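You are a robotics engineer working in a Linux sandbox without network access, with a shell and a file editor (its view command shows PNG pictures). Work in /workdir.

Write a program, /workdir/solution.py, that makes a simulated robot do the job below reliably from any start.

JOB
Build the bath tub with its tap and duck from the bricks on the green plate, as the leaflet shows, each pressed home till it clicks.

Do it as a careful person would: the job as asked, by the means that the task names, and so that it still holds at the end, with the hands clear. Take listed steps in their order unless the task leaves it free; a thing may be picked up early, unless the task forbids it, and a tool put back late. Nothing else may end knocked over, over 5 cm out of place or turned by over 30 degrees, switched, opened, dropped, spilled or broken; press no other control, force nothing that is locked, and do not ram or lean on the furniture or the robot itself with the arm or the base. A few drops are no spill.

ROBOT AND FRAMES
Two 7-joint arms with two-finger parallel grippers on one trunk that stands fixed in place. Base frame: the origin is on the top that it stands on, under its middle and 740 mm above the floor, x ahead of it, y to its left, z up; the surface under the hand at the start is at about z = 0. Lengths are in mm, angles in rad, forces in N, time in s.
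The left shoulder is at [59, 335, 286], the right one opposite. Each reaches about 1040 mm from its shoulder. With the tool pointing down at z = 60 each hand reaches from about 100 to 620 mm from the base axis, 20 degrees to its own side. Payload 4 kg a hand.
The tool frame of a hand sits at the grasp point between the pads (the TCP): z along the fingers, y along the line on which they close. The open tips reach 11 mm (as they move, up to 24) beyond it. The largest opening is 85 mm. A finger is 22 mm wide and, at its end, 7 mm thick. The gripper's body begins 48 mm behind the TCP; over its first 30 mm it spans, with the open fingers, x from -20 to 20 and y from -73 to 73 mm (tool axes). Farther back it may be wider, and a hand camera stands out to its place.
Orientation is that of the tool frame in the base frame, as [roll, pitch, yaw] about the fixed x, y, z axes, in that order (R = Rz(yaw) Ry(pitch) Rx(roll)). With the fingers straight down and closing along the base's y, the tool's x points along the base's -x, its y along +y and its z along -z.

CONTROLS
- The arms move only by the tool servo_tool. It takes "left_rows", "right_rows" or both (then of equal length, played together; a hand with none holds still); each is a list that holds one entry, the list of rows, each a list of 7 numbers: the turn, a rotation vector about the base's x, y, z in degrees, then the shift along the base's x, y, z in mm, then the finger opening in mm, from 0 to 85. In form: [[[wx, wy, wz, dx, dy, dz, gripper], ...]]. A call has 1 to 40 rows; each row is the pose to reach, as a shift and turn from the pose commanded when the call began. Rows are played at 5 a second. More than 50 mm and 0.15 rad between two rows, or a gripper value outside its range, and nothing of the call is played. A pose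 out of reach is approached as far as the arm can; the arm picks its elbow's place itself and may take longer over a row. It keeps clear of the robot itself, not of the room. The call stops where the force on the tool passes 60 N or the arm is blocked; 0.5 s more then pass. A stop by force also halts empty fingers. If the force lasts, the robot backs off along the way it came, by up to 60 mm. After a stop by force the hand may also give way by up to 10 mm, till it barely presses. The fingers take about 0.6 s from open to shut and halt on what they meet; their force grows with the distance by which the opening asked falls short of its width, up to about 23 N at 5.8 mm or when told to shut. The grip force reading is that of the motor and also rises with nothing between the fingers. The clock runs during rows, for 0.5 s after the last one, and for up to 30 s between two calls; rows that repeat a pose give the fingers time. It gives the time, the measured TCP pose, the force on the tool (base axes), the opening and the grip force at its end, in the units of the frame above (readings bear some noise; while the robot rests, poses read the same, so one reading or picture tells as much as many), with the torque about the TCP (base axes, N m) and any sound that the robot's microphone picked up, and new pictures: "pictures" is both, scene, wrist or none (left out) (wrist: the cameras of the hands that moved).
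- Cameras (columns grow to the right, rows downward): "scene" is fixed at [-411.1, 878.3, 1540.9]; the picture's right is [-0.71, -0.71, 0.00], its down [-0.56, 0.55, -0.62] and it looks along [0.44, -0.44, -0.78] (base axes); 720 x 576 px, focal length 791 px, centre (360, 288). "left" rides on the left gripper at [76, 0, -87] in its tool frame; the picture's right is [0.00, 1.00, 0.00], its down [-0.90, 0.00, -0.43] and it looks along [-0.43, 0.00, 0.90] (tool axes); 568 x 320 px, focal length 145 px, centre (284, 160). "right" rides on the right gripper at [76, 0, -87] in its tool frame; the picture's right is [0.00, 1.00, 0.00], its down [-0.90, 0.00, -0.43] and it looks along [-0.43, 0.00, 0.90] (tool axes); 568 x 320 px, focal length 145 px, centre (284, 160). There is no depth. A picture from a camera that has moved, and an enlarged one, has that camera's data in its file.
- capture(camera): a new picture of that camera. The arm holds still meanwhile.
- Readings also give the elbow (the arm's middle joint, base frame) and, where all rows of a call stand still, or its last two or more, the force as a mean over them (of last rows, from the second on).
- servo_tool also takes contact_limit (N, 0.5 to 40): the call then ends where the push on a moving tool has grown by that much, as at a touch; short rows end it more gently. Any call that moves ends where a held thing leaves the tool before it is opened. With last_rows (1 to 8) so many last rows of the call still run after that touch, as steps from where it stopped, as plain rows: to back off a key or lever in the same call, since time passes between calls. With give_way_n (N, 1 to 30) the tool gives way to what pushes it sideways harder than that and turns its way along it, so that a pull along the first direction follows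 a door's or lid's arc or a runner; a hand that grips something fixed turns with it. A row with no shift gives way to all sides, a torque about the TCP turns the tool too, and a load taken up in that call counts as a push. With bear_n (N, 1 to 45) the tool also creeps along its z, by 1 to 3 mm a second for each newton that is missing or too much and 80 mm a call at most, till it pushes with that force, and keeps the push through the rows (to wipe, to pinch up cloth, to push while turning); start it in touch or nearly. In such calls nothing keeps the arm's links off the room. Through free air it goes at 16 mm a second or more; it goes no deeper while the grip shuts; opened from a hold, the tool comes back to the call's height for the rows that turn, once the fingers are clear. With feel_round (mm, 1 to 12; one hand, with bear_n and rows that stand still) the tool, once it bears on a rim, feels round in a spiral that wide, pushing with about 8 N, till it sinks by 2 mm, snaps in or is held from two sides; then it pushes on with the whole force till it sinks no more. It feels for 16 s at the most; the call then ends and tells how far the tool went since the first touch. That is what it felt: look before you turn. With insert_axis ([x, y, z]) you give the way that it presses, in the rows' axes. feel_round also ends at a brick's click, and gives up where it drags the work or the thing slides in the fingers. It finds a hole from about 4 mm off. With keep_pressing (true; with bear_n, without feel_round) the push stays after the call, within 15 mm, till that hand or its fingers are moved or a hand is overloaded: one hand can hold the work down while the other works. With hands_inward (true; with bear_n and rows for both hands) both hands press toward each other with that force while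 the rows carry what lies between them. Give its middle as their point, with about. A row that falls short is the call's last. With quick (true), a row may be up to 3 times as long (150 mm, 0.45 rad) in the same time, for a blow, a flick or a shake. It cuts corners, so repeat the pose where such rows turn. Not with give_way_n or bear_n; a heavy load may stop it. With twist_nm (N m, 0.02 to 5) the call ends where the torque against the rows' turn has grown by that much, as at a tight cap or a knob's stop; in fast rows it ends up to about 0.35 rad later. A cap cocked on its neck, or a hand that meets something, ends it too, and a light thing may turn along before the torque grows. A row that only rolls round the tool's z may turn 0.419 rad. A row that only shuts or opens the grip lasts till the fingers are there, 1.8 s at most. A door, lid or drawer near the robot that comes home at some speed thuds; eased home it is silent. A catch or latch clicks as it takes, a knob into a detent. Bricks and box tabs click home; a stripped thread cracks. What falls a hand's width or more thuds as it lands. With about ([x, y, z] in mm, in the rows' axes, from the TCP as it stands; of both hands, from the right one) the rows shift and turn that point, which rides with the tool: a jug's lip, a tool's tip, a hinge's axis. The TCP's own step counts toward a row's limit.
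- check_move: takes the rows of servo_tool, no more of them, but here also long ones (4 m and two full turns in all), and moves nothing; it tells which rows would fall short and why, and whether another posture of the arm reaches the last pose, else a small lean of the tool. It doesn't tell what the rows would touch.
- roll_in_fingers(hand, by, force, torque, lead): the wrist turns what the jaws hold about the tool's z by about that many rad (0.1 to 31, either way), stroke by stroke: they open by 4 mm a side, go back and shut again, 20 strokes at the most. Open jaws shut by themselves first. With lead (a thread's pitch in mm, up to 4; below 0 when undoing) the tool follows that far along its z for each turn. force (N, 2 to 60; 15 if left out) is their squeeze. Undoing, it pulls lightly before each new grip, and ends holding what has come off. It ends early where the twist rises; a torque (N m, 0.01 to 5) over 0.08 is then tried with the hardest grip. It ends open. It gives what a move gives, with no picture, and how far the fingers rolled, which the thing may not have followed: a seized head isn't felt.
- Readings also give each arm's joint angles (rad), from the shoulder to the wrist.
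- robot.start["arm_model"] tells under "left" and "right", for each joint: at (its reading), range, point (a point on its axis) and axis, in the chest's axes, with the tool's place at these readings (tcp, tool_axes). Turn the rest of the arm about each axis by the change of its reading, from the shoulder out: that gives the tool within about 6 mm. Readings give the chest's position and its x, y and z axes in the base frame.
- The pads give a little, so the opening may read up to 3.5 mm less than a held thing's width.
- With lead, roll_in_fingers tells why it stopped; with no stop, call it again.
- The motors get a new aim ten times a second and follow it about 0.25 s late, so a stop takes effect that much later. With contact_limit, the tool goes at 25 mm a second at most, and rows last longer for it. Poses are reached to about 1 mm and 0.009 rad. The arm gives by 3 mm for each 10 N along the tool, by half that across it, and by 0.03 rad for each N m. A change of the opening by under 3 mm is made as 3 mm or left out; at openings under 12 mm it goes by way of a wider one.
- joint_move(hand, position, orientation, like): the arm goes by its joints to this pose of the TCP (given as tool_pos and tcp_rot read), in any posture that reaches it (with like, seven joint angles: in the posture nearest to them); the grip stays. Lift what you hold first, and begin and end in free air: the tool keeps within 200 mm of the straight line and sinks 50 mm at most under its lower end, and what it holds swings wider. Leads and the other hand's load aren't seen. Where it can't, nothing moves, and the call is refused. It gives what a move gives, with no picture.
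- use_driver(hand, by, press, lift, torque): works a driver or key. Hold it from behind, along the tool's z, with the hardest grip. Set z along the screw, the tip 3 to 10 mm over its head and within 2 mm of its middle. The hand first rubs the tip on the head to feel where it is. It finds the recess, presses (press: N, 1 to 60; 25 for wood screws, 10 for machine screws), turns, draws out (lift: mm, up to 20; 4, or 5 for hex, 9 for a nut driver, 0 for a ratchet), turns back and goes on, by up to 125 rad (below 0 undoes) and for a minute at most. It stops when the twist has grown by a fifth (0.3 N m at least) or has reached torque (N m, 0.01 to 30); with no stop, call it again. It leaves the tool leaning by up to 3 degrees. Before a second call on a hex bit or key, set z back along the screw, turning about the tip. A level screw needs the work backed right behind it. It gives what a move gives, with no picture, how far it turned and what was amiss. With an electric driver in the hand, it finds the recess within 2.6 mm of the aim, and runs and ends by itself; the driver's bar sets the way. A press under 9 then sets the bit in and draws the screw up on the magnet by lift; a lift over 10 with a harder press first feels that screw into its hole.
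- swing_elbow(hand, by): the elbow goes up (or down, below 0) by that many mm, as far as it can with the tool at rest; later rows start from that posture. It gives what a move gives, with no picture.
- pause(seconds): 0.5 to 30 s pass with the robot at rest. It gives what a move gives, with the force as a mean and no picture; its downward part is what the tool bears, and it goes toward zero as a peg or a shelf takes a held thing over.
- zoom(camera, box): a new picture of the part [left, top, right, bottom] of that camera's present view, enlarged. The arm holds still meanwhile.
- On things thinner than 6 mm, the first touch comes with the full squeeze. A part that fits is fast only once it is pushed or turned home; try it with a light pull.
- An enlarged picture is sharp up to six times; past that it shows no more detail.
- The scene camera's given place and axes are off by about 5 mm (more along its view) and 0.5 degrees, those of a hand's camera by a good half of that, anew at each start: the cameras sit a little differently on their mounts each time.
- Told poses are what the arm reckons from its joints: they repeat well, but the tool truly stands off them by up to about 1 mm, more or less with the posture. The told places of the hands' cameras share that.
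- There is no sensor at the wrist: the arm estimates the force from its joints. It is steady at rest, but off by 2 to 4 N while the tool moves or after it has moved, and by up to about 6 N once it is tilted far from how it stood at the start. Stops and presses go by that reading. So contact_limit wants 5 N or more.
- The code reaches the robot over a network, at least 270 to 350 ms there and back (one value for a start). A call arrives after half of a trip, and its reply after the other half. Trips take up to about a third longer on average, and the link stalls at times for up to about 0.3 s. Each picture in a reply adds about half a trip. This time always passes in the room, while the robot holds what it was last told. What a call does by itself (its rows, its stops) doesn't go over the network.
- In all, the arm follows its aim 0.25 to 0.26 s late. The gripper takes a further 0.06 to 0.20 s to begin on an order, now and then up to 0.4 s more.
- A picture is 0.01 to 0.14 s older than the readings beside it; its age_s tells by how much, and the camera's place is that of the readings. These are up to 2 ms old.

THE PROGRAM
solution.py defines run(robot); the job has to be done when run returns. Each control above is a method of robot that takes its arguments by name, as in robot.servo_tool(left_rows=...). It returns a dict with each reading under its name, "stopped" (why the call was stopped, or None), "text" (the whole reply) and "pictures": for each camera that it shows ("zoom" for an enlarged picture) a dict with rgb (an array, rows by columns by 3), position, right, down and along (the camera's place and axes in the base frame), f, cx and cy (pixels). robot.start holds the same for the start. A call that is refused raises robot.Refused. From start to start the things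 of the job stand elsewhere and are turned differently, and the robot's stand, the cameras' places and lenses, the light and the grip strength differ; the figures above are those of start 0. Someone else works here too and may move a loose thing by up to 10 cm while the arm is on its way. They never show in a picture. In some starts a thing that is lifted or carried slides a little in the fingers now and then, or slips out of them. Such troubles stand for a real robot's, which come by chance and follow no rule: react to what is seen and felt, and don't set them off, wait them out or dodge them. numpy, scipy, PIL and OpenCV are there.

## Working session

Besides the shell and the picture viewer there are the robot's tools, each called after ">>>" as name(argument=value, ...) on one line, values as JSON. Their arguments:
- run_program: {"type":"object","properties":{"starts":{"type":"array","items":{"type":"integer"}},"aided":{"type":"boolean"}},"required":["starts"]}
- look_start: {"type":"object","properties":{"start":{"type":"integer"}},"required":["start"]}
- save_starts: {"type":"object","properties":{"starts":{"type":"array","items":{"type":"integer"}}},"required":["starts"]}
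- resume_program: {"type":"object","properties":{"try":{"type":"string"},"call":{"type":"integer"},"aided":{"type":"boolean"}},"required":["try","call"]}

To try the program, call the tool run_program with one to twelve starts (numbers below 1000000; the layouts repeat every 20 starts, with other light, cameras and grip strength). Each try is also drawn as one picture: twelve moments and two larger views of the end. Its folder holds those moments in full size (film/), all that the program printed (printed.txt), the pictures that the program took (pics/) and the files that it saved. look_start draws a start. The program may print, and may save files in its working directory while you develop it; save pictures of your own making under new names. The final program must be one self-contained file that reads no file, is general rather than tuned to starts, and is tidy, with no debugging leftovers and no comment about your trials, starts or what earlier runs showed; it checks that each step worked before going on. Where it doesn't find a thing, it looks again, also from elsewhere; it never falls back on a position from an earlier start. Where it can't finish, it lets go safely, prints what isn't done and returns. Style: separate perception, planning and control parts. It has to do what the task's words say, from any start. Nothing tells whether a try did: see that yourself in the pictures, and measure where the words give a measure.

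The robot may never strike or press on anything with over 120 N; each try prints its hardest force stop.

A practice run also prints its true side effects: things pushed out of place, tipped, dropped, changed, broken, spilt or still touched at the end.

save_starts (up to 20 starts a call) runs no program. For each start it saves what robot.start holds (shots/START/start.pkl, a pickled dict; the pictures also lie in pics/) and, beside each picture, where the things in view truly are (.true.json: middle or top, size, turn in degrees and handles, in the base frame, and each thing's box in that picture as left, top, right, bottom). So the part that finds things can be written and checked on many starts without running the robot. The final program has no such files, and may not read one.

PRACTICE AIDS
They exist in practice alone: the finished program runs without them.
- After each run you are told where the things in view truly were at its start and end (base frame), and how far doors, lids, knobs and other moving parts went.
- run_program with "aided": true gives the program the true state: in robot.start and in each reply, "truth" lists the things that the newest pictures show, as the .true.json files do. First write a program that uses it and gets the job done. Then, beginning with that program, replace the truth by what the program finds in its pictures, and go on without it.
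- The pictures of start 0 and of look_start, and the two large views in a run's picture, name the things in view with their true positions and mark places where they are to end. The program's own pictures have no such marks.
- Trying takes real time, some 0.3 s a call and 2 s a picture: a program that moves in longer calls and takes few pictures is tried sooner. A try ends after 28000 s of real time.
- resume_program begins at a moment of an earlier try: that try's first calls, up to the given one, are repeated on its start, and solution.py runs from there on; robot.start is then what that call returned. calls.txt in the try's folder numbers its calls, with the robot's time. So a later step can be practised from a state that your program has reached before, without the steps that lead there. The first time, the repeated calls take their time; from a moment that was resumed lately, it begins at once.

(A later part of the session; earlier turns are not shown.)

>>> run_program(starts=[512,513,514,515,516,517,518,519,523,527,528,529])

```text
start 512: the program ran to its end; ended at 1016 s after 557 calls; force stops 0; side effects: none; picture: runs/026_start512/film.png
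truly, at the start (base frame, mm): green base plate middle [354.0, 41.0, 11.0], turned 160.0 degrees; pink round brick middle [311.0, 498.0, 12.0], turned -144.0 degrees; pink round brick middle [332.0, -76.0, 18.0], turned 28.0 degrees; white two-by-eight brick middle [409.0, -169.0, 18.0], turned -101.0 degrees; white two-by-four brick middle [319.0, 295.0, 18.0], turned 92.0 degrees; white two-by-two brick middle [428.0, 223.0, 18.0], turned 130.0 degrees; white two-by-four brick middle [360.0, -341.0, 12.0], turned 0.0 degrees; light blue two-by-four building plate middle [177.0, -138.0, 5.0], turned -83.0 degrees; light blue two-by-four building plate middle [473.0, 420.0, 10.0], turned 12.0 degrees; grey round brick middle [218.0, 294.0, 16.0], turned -9.0 degrees; grey round brick middle [214.0, -356.0, 12.0], turned 44.0 degrees; grey two-by-three building plate middle [192.0, 483.0, 5.0], turned 20.0 degrees; yellow two-by-three brick middle [271.0, 380.0, 18.0], turned -24.0 degrees; orange two-by-three building plate middle [330.0, -239.0, 11.0], turned -178.0 degrees; yellow two-by-two brick middle [234.0, 203.0, 18.0], turned 101.0 degrees; brick tub leaflet middle [620.0, 360.0, 133.0], turned -90.0 degrees
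truly, at the end (base frame, mm): green base plate middle [347.0, 42.0, 11.0], turned 159.0 degrees; pink round brick middle [302.0, 59.0, 24.0], turned -111.0 degrees; pink round brick middle [392.0, 25.0, 24.0], turned 69.0 degrees; white two-by-eight brick middle [347.0, 42.0, 43.0], turned 159.0 degrees; white two-by-four brick middle [392.0, 25.0, 63.0], turned -21.0 degrees; white two-by-two brick middle [347.0, 42.0, 63.0], turned 69.0 degrees; white two-by-four brick middle [302.0, 59.0, 63.0], turned -21.0 degrees; light blue two-by-four building plate middle [362.0, 36.0, 75.0], turned -21.0 degrees; light blue two-by-four building plate middle [302.0, 59.0, 75.0], turned -21.0 degrees; grey round brick middle [407.0, 19.0, 101.0], turned -21.0 degrees; grey round brick middle [407.0, 19.0, 82.0], turned 69.0 degrees; grey two-by-three building plate middle [400.0, 22.0, 114.0], turned -21.0 degrees; yellow two-by-three brick middle [310.0, 56.0, 88.0], turned -21.0 degrees; orange two-by-three building plate middle [325.0, 51.0, 101.0], turned 159.0 degrees; yellow two-by-two brick middle [318.0, 53.0, 114.0], turned 159.0 degrees
The bath tub is built.

start 513: the program ran to its end; ended at 882 s after 498 calls; force stops 0; side effects: none; picture: runs/026_start513/film.png
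truly, at the start (base frame, mm): green base plate middle [358.0, 15.0, 11.0], turned 88.0 degrees; pink round brick middle [389.0, 431.0, 12.0], turned -78.0 degrees; pink round brick middle [180.0, -177.0, 12.0], turned -102.0 degrees; white two-by-eight brick middle [391.0, -322.0, 18.0], turned -179.0 degrees; white two-by-four brick middle [334.0, 186.0, 18.0], turned 6.0 degrees; white two-by-two brick middle [413.0, 180.0, 18.0], turned -18.0 degrees; white two-by-four brick middle [265.0, -374.0, 16.0], turned -19.0 degrees; light blue two-by-four building plate middle [357.0, -128.0, 11.0], turned -88.0 degrees; light blue two-by-four building plate middle [468.0, 355.0, 11.0], turned -28.0 degrees; grey round brick middle [230.0, -77.0, 18.0], turned -100.0 degrees; grey round brick middle [309.0, -266.0, 18.0], turned 124.0 degrees; grey two-by-three building plate middle [183.0, 263.0, 5.0], turned 105.0 degrees; yellow two-by-three brick middle [313.0, 336.0, 18.0], turned 84.0 degrees; orange two-by-three building plate middle [202.0, -241.0, 5.0], turned -94.0 degrees; yellow two-by-two brick middle [212.0, 122.0, 16.0], turned 64.0 degrees; purple t-shirt middle [626.0, -272.0, 31.0], its own corners (two of the hem, then the upper outer ends) [[594.0, -283.0, 9.0], [620.0, -290.0, 1.0], [684.0, -358.0, 1.0], [599.0, -172.0, 2.0]], the middle of its top edge [670.0, -255.0, 2.0], 21% lying open
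truly, at the end (base frame, mm): green base plate middle [352.0, 18.0, 11.0], turned 87.0 degrees; pink round brick middle [355.0, 66.0, 24.0], turned -93.0 degrees; pink round brick middle [350.0, -30.0, 24.0], turned 177.0 degrees; white two-by-eight brick middle [352.0, 18.0, 43.0], turned -93.0 degrees; white two-by-four brick middle [355.0, 66.0, 63.0], turned -93.0 degrees; white two-by-two brick middle [352.0, 18.0, 63.0], turned -93.0 degrees; white two-by-four brick middle [349.0, -30.0, 63.0], turned -93.0 degrees; light blue two-by-four building plate middle [353.0, 34.0, 75.0], turned -93.0 degrees; light blue two-by-four building plate middle [349.0, -30.0, 75.0], turned -93.0 degrees; grey round brick middle [355.0, 82.0, 82.0], turned -93.0 degrees; grey round brick middle [355.0, 82.0, 101.0], turned 177.0 degrees; grey two-by-three building plate middle [355.0, 74.0, 114.0], turned 87.0 degrees; yellow two-by-three brick middle [350.0, -22.0, 88.0], turned 87.0 degrees; orange two-by-three building plate middle [351.0, -6.0, 101.0], turned -93.0 degrees; yellow two-by-two brick middle [350.0, -14.0, 114.0], turned 87.0 degrees
The bath tub is built.

start 514: the program ran to its end; ended at 908 s after 486 calls; force stops 0; side effects: none; picture: runs/026_start514/film.png
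truly, at the start (base frame, mm): green base plate middle [401.0, -2.0, 11.0], turned -172.0 degrees; pink round brick middle [358.0, 415.0, 12.0], turned -65.0 degrees; pink round brick middle [219.0, -101.0, 15.0], turned 19.0 degrees; white two-by-eight brick middle [381.0, -214.0, 18.0], turned 92.0 degrees; white two-by-four brick middle [330.0, 165.0, 18.0], turned 88.0 degrees; white two-by-two brick middle [435.0, 223.0, 18.0], turned -14.0 degrees; white two-by-four brick middle [349.0, -347.0, 18.0], turned 119.0 degrees; light blue two-by-four building plate middle [318.0, -186.0, 11.0], turned 91.0 degrees; light blue two-by-four building plate middle [450.0, 309.0, 11.0], turned 91.0 degrees; grey round brick middle [250.0, 87.0, 18.0], turned 42.0 degrees; grey round brick middle [203.0, -406.0, 12.0], turned -95.0 degrees; grey two-by-three building plate middle [160.0, 285.0, 5.0], turned -114.0 degrees; yellow two-by-three brick middle [268.0, 421.0, 12.0], turned 99.0 degrees; orange two-by-three building plate middle [222.0, -280.0, 11.0], turned 18.0 degrees; yellow two-by-two brick middle [245.0, 140.0, 18.0], turned -77.0 degrees; purple t-shirt middle [626.0, -272.0, 31.0], its own corners (two of the hem, then the upper outer ends) [[594.0, -283.0, 9.0], [620.0, -290.0, 1.0], [684.0, -358.0, 1.0], [599.0, -172.0, 2.0]], the middle of its top edge [670.0, -255.0, 2.0], 21% lying open
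truly, at the end (base frame, mm): green base plate middle [375.0, 75.0, 11.0], turned -174.0 degrees; pink round brick middle [423.0, 80.0, 24.0], turned -84.0 degrees; pink round brick middle [327.0, 71.0, 24.0], turned 6.0 degrees; white two-by-eight brick middle [375.0, 75.0, 43.0], turned 6.0 degrees; white two-by-four brick middle [327.0, 71.0, 63.0], turned 6.0 degrees; white two-by-two brick middle [375.0, 75.0, 63.0], turned 6.0 degrees; white two-by-four brick middle [423.0, 80.0, 63.0], turned 6.0 degrees; light blue two-by-four building plate middle [423.0, 80.0, 76.0], turned -174.0 degrees; light blue two-by-four building plate middle [359.0, 74.0, 75.0], turned 6.0 degrees; grey round brick middle [311.0, 69.0, 82.0], turned 96.0 degrees; grey round brick middle [311.0, 69.0, 101.0], turned -174.0 degrees; grey two-by-three building plate middle [319.0, 70.0, 114.0], turned -174.0 degrees; yellow two-by-three brick middle [415.0, 79.0, 88.0], turned 6.0 degrees; orange two-by-three building plate middle [399.0, 78.0, 101.0], turned 6.0 degrees; yellow two-by-two brick middle [407.0, 78.0, 114.0], turned -84.0 degrees
The bath tub is built.

start 515: the program ran to its end; ended at 907 s after 497 calls; force stops 0; side effects: none; picture: runs/026_start515/film.png
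truly, at the start (base frame, mm): green base plate middle [399.0, 15.0, 11.0], turned -42.0 degrees; pink round brick middle [266.0, 410.0, 12.0], turned 81.0 degrees; pink round brick middle [240.0, -147.0, 18.0], turned -126.0 degrees; white two-by-eight brick middle [367.0, -276.0, 18.0], turned 163.0 degrees; white two-by-four brick middle [326.0, 203.0, 18.0], turned -11.0 degrees; white two-by-two brick middle [418.0, 208.0, 18.0], turned -159.0 degrees; white two-by-four brick middle [203.0, -260.0, 15.0], turned -133.0 degrees; light blue two-by-four building plate middle [318.0, -186.0, 11.0], turned 91.0 degrees; light blue two-by-four building plate middle [450.0, 309.0, 11.0], turned 91.0 degrees; grey round brick middle [204.0, 176.0, 12.0], turned -36.0 degrees; grey round brick middle [282.0, -370.0, 15.0], turned 23.0 degrees; grey two-by-three building plate middle [180.0, 365.0, 5.0], turned -45.0 degrees; yellow two-by-three brick middle [329.0, 420.0, 12.0], turned 30.0 degrees; orange two-by-three building plate middle [200.0, -415.0, 5.0], turned -142.0 degrees; yellow two-by-two brick middle [219.0, 72.0, 17.0], turned 98.0 degrees; play board middle [360.0, 0.0, 3.0], turned -90.0 degrees
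truly, at the end (base frame, mm): green base plate middle [392.0, 14.0, 11.0], turned -41.0 degrees; pink round brick middle [428.0, -18.0, 24.0], turned 139.0 degrees; pink round brick middle [356.0, 45.0, 24.0], turned -131.0 degrees; white two-by-eight brick middle [392.0, 13.0, 43.0], turned 139.0 degrees; white two-by-four brick middle [356.0, 45.0, 63.0], turned 139.0 degrees; white two-by-two brick middle [392.0, 13.0, 63.0], turned 49.0 degrees; white two-by-four brick middle [428.0, -18.0, 63.0], turned 139.0 degrees; light blue two-by-four building plate middle [380.0, 24.0, 75.0], turned 139.0 degrees; light blue two-by-four building plate middle [428.0, -18.0, 75.0], turned 139.0 degrees; grey round brick middle [344.0, 56.0, 82.0], turned 49.0 degrees; grey round brick middle [344.0, 56.0, 101.0], turned -41.0 degrees; grey two-by-three building plate middle [350.0, 50.0, 114.0], turned 139.0 degrees; yellow two-by-three brick middle [422.0, -13.0, 88.0], turned -41.0 degrees; orange two-by-three building plate middle [410.0, -3.0, 101.0], turned 139.0 degrees; yellow two-by-two brick middle [416.0, -8.0, 114.0], turned 138.0 degrees
The bath tub is built.

start 516: the program ran to its end; ended at 1126 s after 643 calls; force stops 0; side effects: none; picture: runs/026_start516/film.png
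truly, at the start (base frame, mm): green base plate middle [349.0, 15.0, 11.0], turned -157.0 degrees; pink round brick middle [318.0, 421.0, 12.0], turned -175.0 degrees; white two-by-eight brick middle [361.0, -211.0, 18.0], turned -46.0 degrees; white two-by-four brick middle [286.0, 146.0, 18.0], turned -157.0 degrees; white two-by-two brick middle [366.0, 171.0, 18.0], turned 76.0 degrees; white two-by-four brick middle [198.0, -240.0, 18.0], turned -73.0 degrees; light blue two-by-four building plate middle [156.0, -100.0, 9.0], turned 9.0 degrees; light blue two-by-four building plate middle [406.0, 330.0, 11.0], turned -137.0 degrees; grey round brick middle [147.0, 155.0, 12.0], turned 149.0 degrees; grey round brick middle [263.0, -247.0, 18.0], turned 92.0 degrees; grey two-by-three building plate middle [160.0, 355.0, 9.0], turned 123.0 degrees; yellow two-by-three brick middle [243.0, 413.0, 12.0], turned 22.0 degrees; orange two-by-three building plate middle [161.0, -421.0, 5.0], turned 73.0 degrees; yellow two-by-two brick middle [160.0, 74.0, 15.0], turned 58.0 degrees; brick tub leaflet middle [582.0, 312.0, 133.0], turned -91.0 degrees; purple t-shirt middle [576.0, -272.0, 31.0], its own corners (two of the hem, then the upper outer ends) [[544.0, -283.0, 9.0], [570.0, -290.0, 1.0], [634.0, -358.0, 1.0], [549.0, -172.0, 2.0]], the middle of its top edge [620.0, -255.0, 2.0], 21% lying open
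truly, at the end (base frame, mm): green base plate middle [345.0, 17.0, 11.0], turned -157.0 degrees; pink round brick middle [389.0, 36.0, 24.0], turned -67.0 degrees; white two-by-eight brick middle [345.0, 17.0, 43.0], turned 23.0 degrees; white two-by-four brick middle [389.0, 36.0, 63.0], turned -157.0 degrees; white two-by-two brick middle [345.0, 17.0, 63.0], turned 113.0 degrees; white two-by-four brick middle [301.0, -2.0, 63.0], turned 23.0 degrees; light blue two-by-four building plate middle [389.0, 36.0, 75.0], turned 23.0 degrees; light blue two-by-four building plate middle [330.0, 11.0, 75.0], turned -157.0 degrees; grey round brick middle [286.0, -8.0, 101.0], turned 113.0 degrees; grey round brick middle [286.0, -8.0, 82.0], turned 113.0 degrees; grey two-by-three building plate middle [293.0, -5.0, 114.0], turned 23.0 degrees; yellow two-by-three brick middle [382.0, 33.0, 88.0], turned 23.0 degrees; orange two-by-three building plate middle [367.0, 26.0, 101.0], turned 23.0 degrees; yellow two-by-two brick middle [374.0, 30.0, 114.0], turned 113.0 degrees
The bath tub is built.

start 517: the program ran to its end; ended at 871 s after 480 calls; force stops 0; side effects: none; picture: runs/026_start517/film.png
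truly, at the start (base frame, mm): green base plate middle [356.0, 7.0, 11.0], turned -167.0 degrees; pink round brick middle [381.0, 378.0, 12.0], turned -168.0 degrees; white two-by-eight brick middle [417.0, -238.0, 18.0], turned -134.0 degrees; white two-by-four brick middle [377.0, 170.0, 18.0], turned -110.0 degrees; white two-by-two brick middle [315.0, 162.0, 18.0], turned 59.0 degrees; white two-by-four brick middle [304.0, -367.0, 17.0], turned 83.0 degrees; light blue two-by-four building plate middle [284.0, -163.0, 11.0], turned 117.0 degrees; light blue two-by-four building plate middle [476.0, 317.0, 11.0], turned 68.0 degrees; grey round brick middle [219.0, 170.0, 15.0], turned 11.0 degrees; grey round brick middle [362.0, -359.0, 18.0], turned -6.0 degrees; grey two-by-three building plate middle [176.0, 296.0, 5.0], turned 60.0 degrees; yellow two-by-three brick middle [320.0, 415.0, 12.0], turned 112.0 degrees; orange two-by-three building plate middle [210.0, -216.0, 9.0], turned 7.0 degrees; yellow two-by-two brick middle [209.0, 0.0, 15.0], turned 22.0 degrees; brick tub leaflet middle [627.0, 312.0, 133.0], turned -91.0 degrees; purple t-shirt middle [626.0, -272.0, 31.0], its own corners (two of the hem, then the upper outer ends) [[594.0, -283.0, 9.0], [620.0, -290.0, 1.0], [684.0, -358.0, 1.0], [599.0, -172.0, 2.0]], the middle of its top edge [670.0, -255.0, 2.0], 21% lying open
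truly, at the end (base frame, mm): green base plate middle [352.0, 4.0, 11.0], turned -169.0 degrees; pink round brick middle [305.0, -5.0, 24.0], turned -169.0 degrees; pink round brick middle [399.0, 13.0, 24.0], turned -169.0 degrees; white two-by-eight brick middle [352.0, 4.0, 43.0], turned -169.0 degrees; white two-by-four brick middle [399.0, 14.0, 63.0], turned -169.0 degrees; white two-by-two brick middle [352.0, 4.0, 63.0], turned 11.0 degrees; white two-by-four brick middle [305.0, -5.0, 63.0], turned -169.0 degrees; light blue two-by-four building plate middle [368.0, 7.0, 75.0], turned -169.0 degrees; light blue two-by-four building plate middle [305.0, -5.0, 75.0], turned 11.0 degrees; grey round brick middle [415.0, 17.0, 82.0], turned 11.0 degrees; grey round brick middle [415.0, 17.0, 101.0], turned -79.0 degrees; grey two-by-three building plate middle [407.0, 15.0, 114.0], turned 11.0 degrees; yellow two-by-three brick middle [313.0, -3.0, 88.0], turned 11.0 degrees; orange two-by-three building plate middle [329.0, 0.0, 101.0], turned 11.0 degrees; yellow two-by-two brick middle [321.0, -2.0, 114.0], turned 11.0 degrees
The bath tub is built.

start 518: the program ran to its end; ended at 824 s after 496 calls; force stops 0; side effects: none; picture: runs/026_start518/film.png
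truly, at the start (base frame, mm): green base plate middle [272.0, 69.0, 11.0], turned -8.0 degrees; pink round brick middle [332.0, 425.0, 12.0], turned -23.0 degrees; pink round brick middle [214.0, -153.0, 15.0], turned -135.0 degrees; white two-by-eight brick middle [414.0, -233.0, 18.0], turned -45.0 degrees; white two-by-four brick middle [319.0, 245.0, 18.0], turned 92.0 degrees; white two-by-two brick middle [435.0, 214.0, 18.0], turned 34.0 degrees; white two-by-four brick middle [275.0, -404.0, 12.0], turned 129.0 degrees; light blue two-by-four building plate middle [182.0, -335.0, 5.0], turned 133.0 degrees; light blue two-by-four building plate middle [450.0, 309.0, 11.0], turned 91.0 degrees; grey round brick middle [254.0, 161.0, 18.0], turned 100.0 degrees; grey round brick middle [203.0, -228.0, 12.0], turned -11.0 degrees; grey two-by-three building plate middle [256.0, 297.0, 11.0], turned -1.0 degrees; yellow two-by-three brick middle [427.0, 430.0, 12.0], turned 83.0 degrees; orange two-by-three building plate middle [275.0, -276.0, 11.0], turned -124.0 degrees; yellow two-by-two brick middle [195.0, 228.0, 12.0], turned 111.0 degrees; brick tub leaflet middle [621.0, 322.0, 133.0], turned -89.0 degrees
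truly, at the end (base frame, mm): green base plate middle [272.0, 71.0, 11.0], turned -7.0 degrees; pink round brick middle [225.0, 77.0, 24.0], turned 83.0 degrees; pink round brick middle [320.0, 65.0, 24.0], turned -97.0 degrees; white two-by-eight brick middle [272.0, 71.0, 43.0], turned -7.0 degrees; white two-by-four brick middle [320.0, 65.0, 63.0], turned -7.0 degrees; white two-by-two brick middle [272.0, 71.0, 63.0], turned -7.0 degrees; white two-by-four brick middle [225.0, 77.0, 63.0], turned 173.0 degrees; light blue two-by-four building plate middle [225.0, 77.0, 75.0], turned 173.0 degrees; light blue two-by-four building plate middle [288.0, 69.0, 75.0], turned 173.0 degrees; grey round brick middle [336.0, 63.0, 101.0], turned 83.0 degrees; grey round brick middle [336.0, 63.0, 82.0], turned -7.0 degrees; grey two-by-three building plate middle [328.0, 64.0, 114.0], turned -7.0 degrees; yellow two-by-three brick middle [233.0, 76.0, 88.0], turned -7.0 degrees; orange two-by-three building plate middle [248.0, 74.0, 101.0], turned -7.0 degrees; yellow two-by-two brick middle [240.0, 75.0, 114.0], turned 173.0 degrees
The bath tub is built.

start 519: the program ran to its end; ended at 817 s after 448 calls; force stops 0; side effects: none; picture: runs/026_start519/film.png
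truly, at the start (base frame, mm): green base plate middle [414.0, 10.0, 11.0], turned -53.0 degrees; pink round brick middle [393.0, 433.0, 12.0], turned 106.0 degrees; pink round brick middle [219.0, -139.0, 16.0], turned 103.0 degrees; white two-by-eight brick middle [434.0, -239.0, 18.0], turned -50.0 degrees; white two-by-four brick middle [359.0, 171.0, 18.0], turned 67.0 degrees; white two-by-two brick middle [308.0, 254.0, 18.0], turned 68.0 degrees; white two-by-four brick middle [299.0, -298.0, 18.0], turned 90.0 degrees; light blue two-by-four building plate middle [318.0, -186.0, 11.0], turned 91.0 degrees; light blue two-by-four building plate middle [467.0, 314.0, 11.0], turned 26.0 degrees; grey round brick middle [183.0, 184.0, 12.0], turned -52.0 degrees; grey round brick middle [294.0, -418.0, 12.0], turned 99.0 degrees; grey two-by-three building plate middle [218.0, 348.0, 10.0], turned 56.0 degrees; yellow two-by-three brick middle [336.0, 324.0, 18.0], turned -142.0 degrees; orange two-by-three building plate middle [218.0, -242.0, 10.0], turned 147.0 degrees; yellow two-by-two brick middle [185.0, 110.0, 12.0], turned -118.0 degrees; play board middle [360.0, 0.0, 3.0], turned -90.0 degrees
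truly, at the end (base frame, mm): green base plate middle [407.0, 11.0, 11.0], turned -53.0 degrees; pink round brick middle [378.0, 49.0, 24.0], turned 37.0 degrees; pink round brick middle [436.0, -27.0, 24.0], turned 127.0 degrees; white two-by-eight brick middle [407.0, 11.0, 43.0], turned -53.0 degrees; white two-by-four brick middle [378.0, 49.0, 63.0], turned 127.0 degrees; white two-by-two brick middle [407.0, 11.0, 63.0], turned -143.0 degrees; white two-by-four brick middle [436.0, -27.0, 63.0], turned 127.0 degrees; light blue two-by-four building plate middle [397.0, 24.0, 75.0], turned 127.0 degrees; light blue two-by-four building plate middle [436.0, -27.0, 75.0], turned 127.0 degrees; grey round brick middle [368.0, 62.0, 82.0], turned -52.0 degrees; grey round brick middle [368.0, 62.0, 101.0], turned 37.0 degrees; grey two-by-three building plate middle [373.0, 55.0, 114.0], turned 127.0 degrees; yellow two-by-three brick middle [431.0, -21.0, 88.0], turned -53.0 degrees; orange two-by-three building plate middle [422.0, -8.0, 101.0], turned 127.0 degrees; yellow two-by-two brick middle [426.0, -14.0, 114.0], turned -143.0 degrees
The bath tub is built.

start 523: the program ran to its end; ended at 794 s after 455 calls; force stops 0; side effects: none; picture: runs/026_start523/film.png
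truly, at the start (base frame, mm): green base plate middle [323.0, 24.0, 11.0], turned -91.0 degrees; pink round brick middle [352.0, 414.0, 12.0], turned -123.0 degrees; pink round brick middle [272.0, -157.0, 18.0], turned 97.0 degrees; white two-by-eight brick middle [428.0, -248.0, 18.0], turned -129.0 degrees; white two-by-four brick middle [317.0, 234.0, 18.0], turned 92.0 degrees; white two-by-two brick middle [344.0, 151.0, 18.0], turned -84.0 degrees; white two-by-four brick middle [336.0, -357.0, 18.0], turned 75.0 degrees; light blue two-by-four building plate middle [184.0, -170.0, 5.0], turned 96.0 degrees; light blue two-by-four building plate middle [450.0, 309.0, 11.0], turned 91.0 degrees; grey round brick middle [236.0, 94.0, 18.0], turned 138.0 degrees; grey round brick middle [328.0, -257.0, 18.0], turned -168.0 degrees; grey two-by-three building plate middle [203.0, 270.0, 9.0], turned -46.0 degrees; yellow two-by-three brick middle [303.0, 335.0, 18.0], turned 62.0 degrees; orange two-by-three building plate middle [214.0, -250.0, 9.0], turned -80.0 degrees; purple t-shirt middle [626.0, -272.0, 31.0], its own corners (two of the hem, then the upper outer ends) [[594.0, -283.0, 9.0], [620.0, -290.0, 1.0], [684.0, -358.0, 1.0], [599.0, -172.0, 2.0]], the middle of its top edge [670.0, -255.0, 2.0], 21% lying open; play board middle [360.0, 0.0, 3.0], turned -90.0 degrees
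truly, at the end (base frame, mm): green base plate middle [317.0, 28.0, 11.0], turned -91.0 degrees; pink round brick middle [317.0, -20.0, 24.0], turned 179.0 degrees; pink round brick middle [318.0, 76.0, 24.0], turned 89.0 degrees; white two-by-eight brick middle [317.0, 28.0, 43.0], turned -91.0 degrees; white two-by-four brick middle [318.0, 76.0, 63.0], turned 89.0 degrees; white two-by-two brick middle [317.0, 28.0, 63.0], turned -91.0 degrees; white two-by-four brick middle [317.0, -20.0, 63.0], turned 89.0 degrees; light blue two-by-four building plate middle [317.0, -20.0, 75.0], turned 89.0 degrees; light blue two-by-four building plate middle [317.0, 44.0, 75.0], turned -91.0 degrees; grey round brick middle [318.0, 92.0, 101.0], turned -91.0 degrees; grey round brick middle [318.0, 92.0, 82.0], turned 179.0 degrees; grey two-by-three building plate middle [318.0, 84.0, 114.0], turned 89.0 degrees; yellow two-by-three brick middle [317.0, -12.0, 88.0], turned 89.0 degrees; orange two-by-three building plate middle [317.0, 4.0, 101.0], turned -91.0 degrees; yellow two-by-two brick middle [317.0, -4.0, 114.0], turned -90.0 degrees
The bath tub is built.

start 527: the program ran to its end; ended at 988 s after 544 calls; force stops 0; side effects: none; picture: runs/026_start527/film.png
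truly, at the start (base frame, mm): green base plate middle [396.0, 74.0, 11.0], turned 60.0 degrees; pink round brick middle [361.0, 337.0, 18.0], turned -95.0 degrees; pink round brick middle [195.0, -101.0, 12.0], turned -125.0 degrees; white two-by-eight brick middle [429.0, -207.0, 18.0], turned 61.0 degrees; white two-by-four brick middle [319.0, 245.0, 18.0], turned 92.0 degrees; white two-by-two brick middle [378.0, 218.0, 18.0], turned 156.0 degrees; white two-by-four brick middle [330.0, -348.0, 18.0], turned -180.0 degrees; light blue two-by-four building plate middle [184.0, -314.0, 5.0], turned -107.0 degrees; light blue two-by-four building plate middle [477.0, 338.0, 11.0], turned 9.0 degrees; grey round brick middle [215.0, 102.0, 15.0], turned -7.0 degrees; grey round brick middle [320.0, -280.0, 18.0], turned 23.0 degrees; grey two-by-three building plate middle [170.0, 330.0, 5.0], turned 51.0 degrees; yellow two-by-three brick middle [413.0, 434.0, 12.0], turned -116.0 degrees; orange two-by-three building plate middle [351.0, -418.0, 5.0], turned -78.0 degrees; yellow two-by-two brick middle [212.0, 161.0, 15.0], turned -81.0 degrees; purple t-shirt middle [626.0, -272.0, 31.0], its own corners (two of the hem, then the upper outer ends) [[594.0, -283.0, 9.0], [620.0, -290.0, 1.0], [684.0, -358.0, 1.0], [599.0, -172.0, 2.0]], the middle of its top edge [670.0, -255.0, 2.0], 21% lying open
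truly, at the end (base frame, mm): green base plate middle [389.0, 76.0, 11.0], turned 60.0 degrees; pink round brick middle [413.0, 117.0, 24.0], turned -30.0 degrees; pink round brick middle [366.0, 34.0, 24.0], turned -120.0 degrees; white two-by-eight brick middle [390.0, 76.0, 43.0], turned 60.0 degrees; white two-by-four brick middle [366.0, 34.0, 63.0], turned 60.0 degrees; white two-by-two brick middle [390.0, 76.0, 63.0], turned 150.0 degrees; white two-by-four brick middle [413.0, 117.0, 63.0], turned 60.0 degrees; light blue two-by-four building plate middle [382.0, 62.0, 75.0], turned -120.0 degrees; light blue two-by-four building plate middle [413.0, 117.0, 75.0], turned 60.0 degrees; grey round brick middle [358.0, 20.0, 82.0], turned -30.0 degrees; grey round brick middle [357.0, 20.0, 101.0], turned -30.0 degrees; grey two-by-three building plate middle [361.0, 27.0, 114.0], turned 60.0 degrees; yellow two-by-three brick middle [409.0, 110.0, 88.0], turned 60.0 degrees; orange two-by-three building plate middle [401.0, 96.0, 101.0], turned -120.0 degrees; yellow two-by-two brick middle [405.0, 103.0, 114.0], turned -30.0 degrees
The bath tub is built.

start 528: the program ran to its end; ended at 882 s after 516 calls; force stops 0; side effects: none; picture: runs/026_start528/film.png
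truly, at the start (base frame, mm): green base plate middle [367.0, -10.0, 11.0], turned 136.0 degrees; pink round brick middle [299.0, 447.0, 12.0], turned -177.0 degrees; pink round brick middle [252.0, -184.0, 18.0], turned -10.0 degrees; white two-by-eight brick middle [388.0, -313.0, 18.0], turned 85.0 degrees; white two-by-four brick middle [372.0, 250.0, 18.0], turned -179.0 degrees; white two-by-two brick middle [369.0, 149.0, 18.0], turned 30.0 degrees; white two-by-four brick middle [246.0, -245.0, 18.0], turned 26.0 degrees; light blue two-by-four building plate middle [318.0, -186.0, 11.0], turned 91.0 degrees; light blue two-by-four building plate middle [450.0, 309.0, 11.0], turned 91.0 degrees; grey round brick middle [203.0, -59.0, 12.0], turned -123.0 degrees; grey round brick middle [297.0, -361.0, 16.0], turned -147.0 degrees; grey two-by-three building plate middle [161.0, 288.0, 5.0], turned 38.0 degrees; yellow two-by-three brick middle [405.0, 422.0, 12.0], turned -9.0 degrees; orange two-by-three building plate middle [211.0, -364.0, 9.0], turned 178.0 degrees; yellow two-by-two brick middle [212.0, 123.0, 15.0], turned 120.0 degrees; play board middle [360.0, 0.0, 3.0], turned -90.0 degrees
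truly, at the end (base frame, mm): green base plate middle [361.0, -5.0, 11.0], turned 136.0 degrees; pink round brick middle [396.0, -38.0, 24.0], turned -134.0 degrees; pink round brick middle [326.0, 28.0, 24.0], turned 47.0 degrees; white two-by-eight brick middle [361.0, -5.0, 43.0], turned 136.0 degrees; white two-by-four brick middle [326.0, 28.0, 63.0], turned 136.0 degrees; white two-by-two brick middle [361.0, -5.0, 63.0], turned 46.0 degrees; white two-by-four brick middle [396.0, -38.0, 63.0], turned 136.0 degrees; light blue two-by-four building plate middle [349.0, 6.0, 75.0], turned 136.0 degrees; light blue two-by-four building plate middle [396.0, -38.0, 75.0], turned 136.0 degrees; grey round brick middle [315.0, 39.0, 82.0], turned -134.0 degrees; grey round brick middle [315.0, 39.0, 101.0], turned -44.0 degrees; grey two-by-three building plate middle [321.0, 34.0, 114.0], turned 136.0 degrees; yellow two-by-three brick middle [390.0, -33.0, 88.0], turned -44.0 degrees; orange two-by-three building plate middle [378.0, -22.0, 101.0], turned 136.0 degrees; yellow two-by-two brick middle [384.0, -27.0, 114.0], turned 136.0 degrees
The bath tub is built.

start 529: the program ran to its end; ended at 929 s after 515 calls; force stops 0; side effects: none; picture: runs/026_start529/film.png
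truly, at the start (base frame, mm): green base plate middle [244.0, 30.0, 11.0], turned -27.0 degrees; pink round brick middle [379.0, 500.0, 12.0], turned -136.0 degrees; pink round brick middle [199.0, -131.0, 18.0], turned 24.0 degrees; white two-by-eight brick middle [403.0, -151.0, 18.0], turned 106.0 degrees; white two-by-four brick middle [367.0, 220.0, 18.0], turned -71.0 degrees; white two-by-two brick middle [305.0, 274.0, 18.0], turned -132.0 degrees; white two-by-four brick middle [293.0, -282.0, 18.0], turned 159.0 degrees; light blue two-by-four building plate middle [301.0, -109.0, 11.0], turned -146.0 degrees; light blue two-by-four building plate middle [430.0, 368.0, 11.0], turned -114.0 degrees; grey round brick middle [200.0, 273.0, 18.0], turned 5.0 degrees; grey round brick middle [157.0, -243.0, 12.0], turned 104.0 degrees; grey two-by-three building plate middle [160.0, 376.0, 9.0], turned 111.0 degrees; yellow two-by-three brick middle [274.0, 441.0, 12.0], turned 101.0 degrees; orange two-by-three building plate middle [165.0, -348.0, 5.0], turned -146.0 degrees; yellow two-by-two brick middle [164.0, 178.0, 16.0], turned -31.0 degrees; brick tub leaflet middle [576.0, 409.0, 133.0], turned -90.0 degrees
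truly, at the end (base frame, mm): green base plate middle [239.0, 28.0, 11.0], turned -26.0 degrees; pink round brick middle [283.0, 7.0, 24.0], turned 154.0 degrees; pink round brick middle [196.0, 48.0, 24.0], turned -26.0 degrees; white two-by-eight brick middle [239.0, 28.0, 43.0], turned 154.0 degrees; white two-by-four brick middle [196.0, 49.0, 63.0], turned -26.0 degrees; white two-by-two brick middle [239.0, 28.0, 63.0], turned 154.0 degrees; white two-by-four brick middle [283.0, 7.0, 63.0], turned 154.0 degrees; light blue two-by-four building plate middle [254.0, 21.0, 75.0], turned 155.0 degrees; light blue two-by-four building plate middle [196.0, 49.0, 75.0], turned 155.0 degrees; grey round brick middle [297.0, 0.0, 82.0], turned -116.0 degrees; grey round brick middle [297.0, 1.0, 101.0], turned 65.0 degrees; grey two-by-three building plate middle [290.0, 4.0, 114.0], turned 154.0 degrees; yellow two-by-three brick middle [203.0, 45.0, 88.0], turned 155.0 degrees; orange two-by-three building plate middle [218.0, 38.0, 101.0], turned 155.0 degrees; yellow two-by-two brick middle [211.0, 42.0, 114.0], turned -25.0 degrees; brick tub leaflet middle [576.0, 409.0, 133.0], turned -90.0 degrees
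The bath tub is built.
```

```bash
cd /workdir; python dev/sum.py 026 | cut -c1-900; python dev/presses.py 026 | cut -c1-300;  for d in runs/026_start*; do c=$(grep '  \. ' $d/log.txt | grep -o 'click' | wc -l); p=$(grep '  \. ' $d/log.txt | grep -o 'pop' | wc -l); t=$(grep '  \. ' $d/log.txt | grep -o 'thud' | wc -l); echo -n "${d#runs/}:$c-$p t$t  "; done | sed 's/_start/:/g'
```

```text
026_start512  m0.31 m0.30 V 0:RRssP!9 1:LLD <86: the pink round brick slipped out of the fingers> V 1:LLD 1:RRssP!10 2:RRssP!19 3:RRssP!18 4:LLssssP!26 5:RRD 5:RRssP!22 6:LLssP!23 7:LLD 7:LLssP!20 8:LLsssP!17 9:RR <359: the grey round brick slipped out of the fingers> V 9:LLssssP!16 10:LLD 10:RRssP!19 11:LLD 11:RRsssP!17 12:LLssP!13 13:RRssPsFF!20 END real 1197 cpu 50 t1016
026_start513  m0.40 m0.36 V 0:LLssssP!11 1:LLssP!22 2:RRssP!23 3:RR <141: the white 2x4 brick slipped out of the fingers> V 3:LLssP!21 4:L <184: the white 2x2 brick is not where it was> V 4:LLssssP!13 5:RRD 5:LLssP!18 6:LLssP!18 7:LLD 7:LLssP!18 8:LLssP!18 9:LLssP!19 10:RRD 10:RRssP!20 11:RRssP!17 12:LLD 12:LLssP!10 13:RRssP!12 END real 1062 cpu 50 t882
026_start514  m23.15 m0.39 m0.23 V 0:LLssssP!12 1:LLD 1:RRssP!21 2:RRssP!18 3:RRssP!15 4:RRssP!10 5:RRD 5:RRsssP!23 6:LLssP!20 7:LLssP!26 8:RRssssP!16 9:RRD 9:LLssP!13 10:RRD 10:RRsssP!14 11:LLD 11:RRssP!14 12:LLssP!12 13:RRsssP!15 END real 1078 cpu 36 t908
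026_start515  m0.82 m0.29 V 0:LLsssP!11 1:LLD 1:RRssP!18 2:L <122: the white 2x8 brick is not where it was> V 2:RRssP!23 3:RRsssP!16 4:RRssP!11 5:LLssP!15 6:LLssP!21 7:LLssP!19 8:RRssP!18 9:RRD 9:LLsssP!18 10:RRsssP!13 11:LLD 11:RRsssP!19 12:RRD 12:LLssP!17 13:RRssPsssssP!23 END real 1052 cpu 41 t907
026_start516  m0.20 m0.26 V 0:LLssP!14 1:LLD 1:RRsssP!11 2:LLssP!19 3:LLssP!14 4:LLssP!18 5:RRsssP!23 6:LLssP!18 7:LLsssPsF!23 8:LLsssP!1 9:RRssP!12 10:RRD 10:RRssPsF!13 11:LLD 11:RRssP!16 12:RRD 12:L <446: the orange 2x3 plate is not where it was> V 12:L <466: the yellow 2x3 brick is not where it was> V 12:RRssP!17 13:RRssPssssPssssPsssssPssssPssssPssD 13:RRssP!10 END real 1433 cpu 68 t1126
026_start517  m0.30 m0.46 V 0:LLssP!9 1:LLD 1:RRssP!10 2:RRssP!20 3:RRssPssssP!17 4:RRssP!21 5:RRD 5:LLssP!17 6:LLsssP!17 7:LLssP!19 8:RRssP!19 9:RRD 9:LLsssP!16 10:RRD 10:RRssP!11 11:LLD 11:RRssP!24 12:LLssP!16 13:RRssssP!13 END real 1039 cpu 35 t870
026_start518  m0.43 m0.30 V 0:LLssP!11 1:LLD 1:RRssP!11 2:RRsssP!17 3:RRssP!19 4:RRssssssPsF!12 5:RRD 5:LLssP!16 6:LLssssP!20 7:LLssPsF!29 8:LLssP!9 9:RRssP!10 10:RRsssP!10 11:LLssPssssPssssP!19 12:LLssPssssP!9 13:RRssP!25 END real 996 cpu 37 t824
026_start519  m0.24 m0.29 V 0:LLssP!17 1:LLssP!23 2:LLssP!21 3:LLssPsF!22 4:RRssP!10 5:LLssP!18 6:LLssP!18 7:RRD 7:RRssP!19 8:RRssP!17 9:RRD 9:LLssP!10 10:LLD 10:RRssP!11 11:RRssP!21 12:LLsssP!20 13:RRssP!11 END real 972 cpu 32 t816
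026_start523  m0.32 m0.50 V 0:LLssP!10 1:LLD 1:LLssP!10 2:RRssP!26 3:RRssP!24 4:RRsssP!21 5:RRD 5:RRssP!18 6:LLssP!19 7:LLsssssP!23 8:LLssP!10 9:RRssP!18 10:RRssPsF!22 11:RRssP!20 12:LLD 12:LLsssP!12 13:RRssP!19 END real 986 cpu 33 t794
026_start527  m0.56 m0.66 V 0:LLssP!14 1:LLD 1:RRssP!9 2:RRssP!20 3:RRssP!13 4:RRssPsF!11 5:RRD 5:LLssP!24 6:LLD 6:LLssP!20 7:RRD 7:RRssP!23 8:RRsssP!10 9:LLsssP!19 10:LLD 10:RRssPssssP!12 11:LLsssPssssP!18 12:RRD 12:LLssPssssP!12 13:RRssP!0 END real 1195 cpu 40 t988
026_start528  m0.36 m0.33 V 0:LLsssP!9 1:LLD 1:R <99: the pink round brick is not where it was> V 1:RRssF!25 2:RRssP!25 3:LLsssP!22 4:LLssPssssP!9 5:LLsssPsssssP!20 6:LLssP!19 7:LLssP!20 8:LLsssP!9 9:RRssP!12 10:RRD 10:RRssPsF!25 11:LLssP!12 12:RRD 12:LLssP!13 13:RRsssP!24 END real 1055 cpu 42 t882
026_start529  m0.58 m0.21 V 0:LLssP!12 1:LLssD 1:LLssD 1:LLsssP!11 2:LLssP!18 3:LLssP!15 4:RRssP!20 5:RRssP!17 6:LLssssP!22 7:LLD 7:RRssP!23 8:RRsssP!21 9:LLsssP!16 10:LLD 10:RRssssP!16 11:LLD 11:RRsssP!16 12:LLD 12:LLsssP!18 13:RRssP!17 END real 1109 cpu 35 t929
== 0 12 / 12
== 1 11 / 14
   026:528 r  F!
   026:529 l  DOWN
   026:529 l  DOWN
== 2 12 / 12
== 3 10 / 13
   026:513 r  <the white 2x4 brick slipped out of the fingers>
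   026:517 r  P(0.4 -0.1 6.0)->(-1.1 -0.9 5.0|0 -0 -0) P(0.3 -0.2 6.2)!
   026:519 l  P(-0.4 0.1 5.2)->(-0.2 0.1 -0.1|0 -0 -0) F!
== 4 9 / 12
   026:518 r  P(1.7 0.2 6.1)->(1.7 -0.1 -1.1|0 -0 0) F!
   026:527 r  P(0.7 0.3 6.1)->(-0.5 -0.0 3.0|0 0 0) F!
   026:528 l  P(1.1 0.4 5.8)->(-0.8 -0.8 3.6|-0 -0 0) P(1.1 0.3 6.1)!
== 5 11 / 12
   026:528 l  P(0.9 0.2 6.5)->(0.1 -0.7 4.1|-0 0 0) P(1.0 -0.4 5.8)!
== 6 12 / 12
== 7 10 / 12
   026:516 l  P(1.2 -0.2 5.9)->(-0.2 -0.2 0.2|-0 -0 -0) F!
   026:518 l  P(1.0 0.6 6.6)->(0.1 -0.1 1.1|-0 -2 -0) F!
== 8 12 / 12
== 9 12 / 13
   026:512 r  <the grey round brick slipped out of the fingers>
== 10 8 / 12
   026:516 r  P(0.1 -0.2 5.8)->(-0.6 0.1 -0.6|0 0 0) F!
   026:523 r  P(0.4 -0.4 5.3)->(0.5 0.0 2.8|-0 -2 0) F!
   026:527 r  P(-0.1 -0.2 5.8)->(-0.1 -0.0 3.6|-0 0 0) P(-0.2 0.0 6.5)!
   026:528 r  P(0.0 -0.5 5.6)->(1.1 -0.4 2.5|-1 -1 -0) F!
== 11 10 / 12
   026:518 l  P(-0.2 0.3 6.3)->(-0.2 -0.7 3.7|0 -0 -0) P(0.3 0.2 6.2)->(-0.4 -0.4 3.7|0 -0 -0) P(0.5 0.1 5.7)!
   026:527 l  P(0.7 -0.2 6.2)->(-0.4 0.0 4.0|-0 0 0) P(0.1 -0.3 6.1)!
== 12 10 / 12
   026:518 l  P(-0.3 -0.4 6.2)->(-0.1 -0.1 3.6|-0 -0 -0) P(-0.5 0.4 6.3)!
   026:527 l  P(0.5 -0.0 6.1)->(-0.7 -0.5 3.9|-0 -0 0) P(0.2 0.3 6.1)!
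== 13 10 / 13
   026:512 r  P(-0.2 0.1 6.3)->(0.4 -0.3 3.3|-0 -0 -0) F F!
   026:515 r  P(-0.0 0.1 6.6)->(0.4 -0.4 3.8|-1 -1 1) P(0.2 -0.4 6.0)!
   026:516 r  P(-0.1 -0.1 6.1)->(-0.1 0.0 3.6|0 0 0) P(-0.3 -0.1 5.8)->(-0.0 0.0 3.5|0 0 0) P(0.8 0.1 5.6)->(0.4 -0.1 3.7|0 0 0) P(-0.8 -0.2 5.6)->(-0.5 0.3 3.6|0 0 0) P(-0.3 0.4 6.0)->(-0.5 0.3 3.6|0 0 -0) P(-0.1 -0.5 5.8)->(0.1 -0.5 3.8|0 0 -0) DOWN
026:512:14-0 t0  026:513:14-0 t0  026:514:14-0 t0  026:515:14-0 t0  026:516:14-0 t0  026:517:14-0 t0  026:518:14-0 t0  026:519:14-0 t0  026:523:14-0 t0  026:527:14-0 t0  026:528:14-0 t0  026:529:14-0 t0  
```

```bash
cd /workdir && cp -r dev/src dev/src_v6 && cat dev/make.sh && wc -l dev/src/*.py && ls runs | tail -5
```

```text
#!/bin/bash
# make.sh [final] : joins the sources into solution.py (with dev logging unless "final")
cd /workdir
cat dev/src/*.py > /tmp/sol.py
if [ "$1" != final ]; then cat dev/debug.py >> /tmp/sol.py; [ -n "$1" ] && cat "$1" >> /tmp/sol.py; fi
python -m py_compile /tmp/sol.py && cp /tmp/sol.py solution.py && wc -l solution.py
   179 dev/src/a_model.py
   751 dev/src/b_vision.py
   561 dev/src/c_plan.py
   157 dev/src/d_control.py
   496 dev/src/e_job.py
  2144 total
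026_start519
026_start523
026_start527
026_start528
026_start529
```

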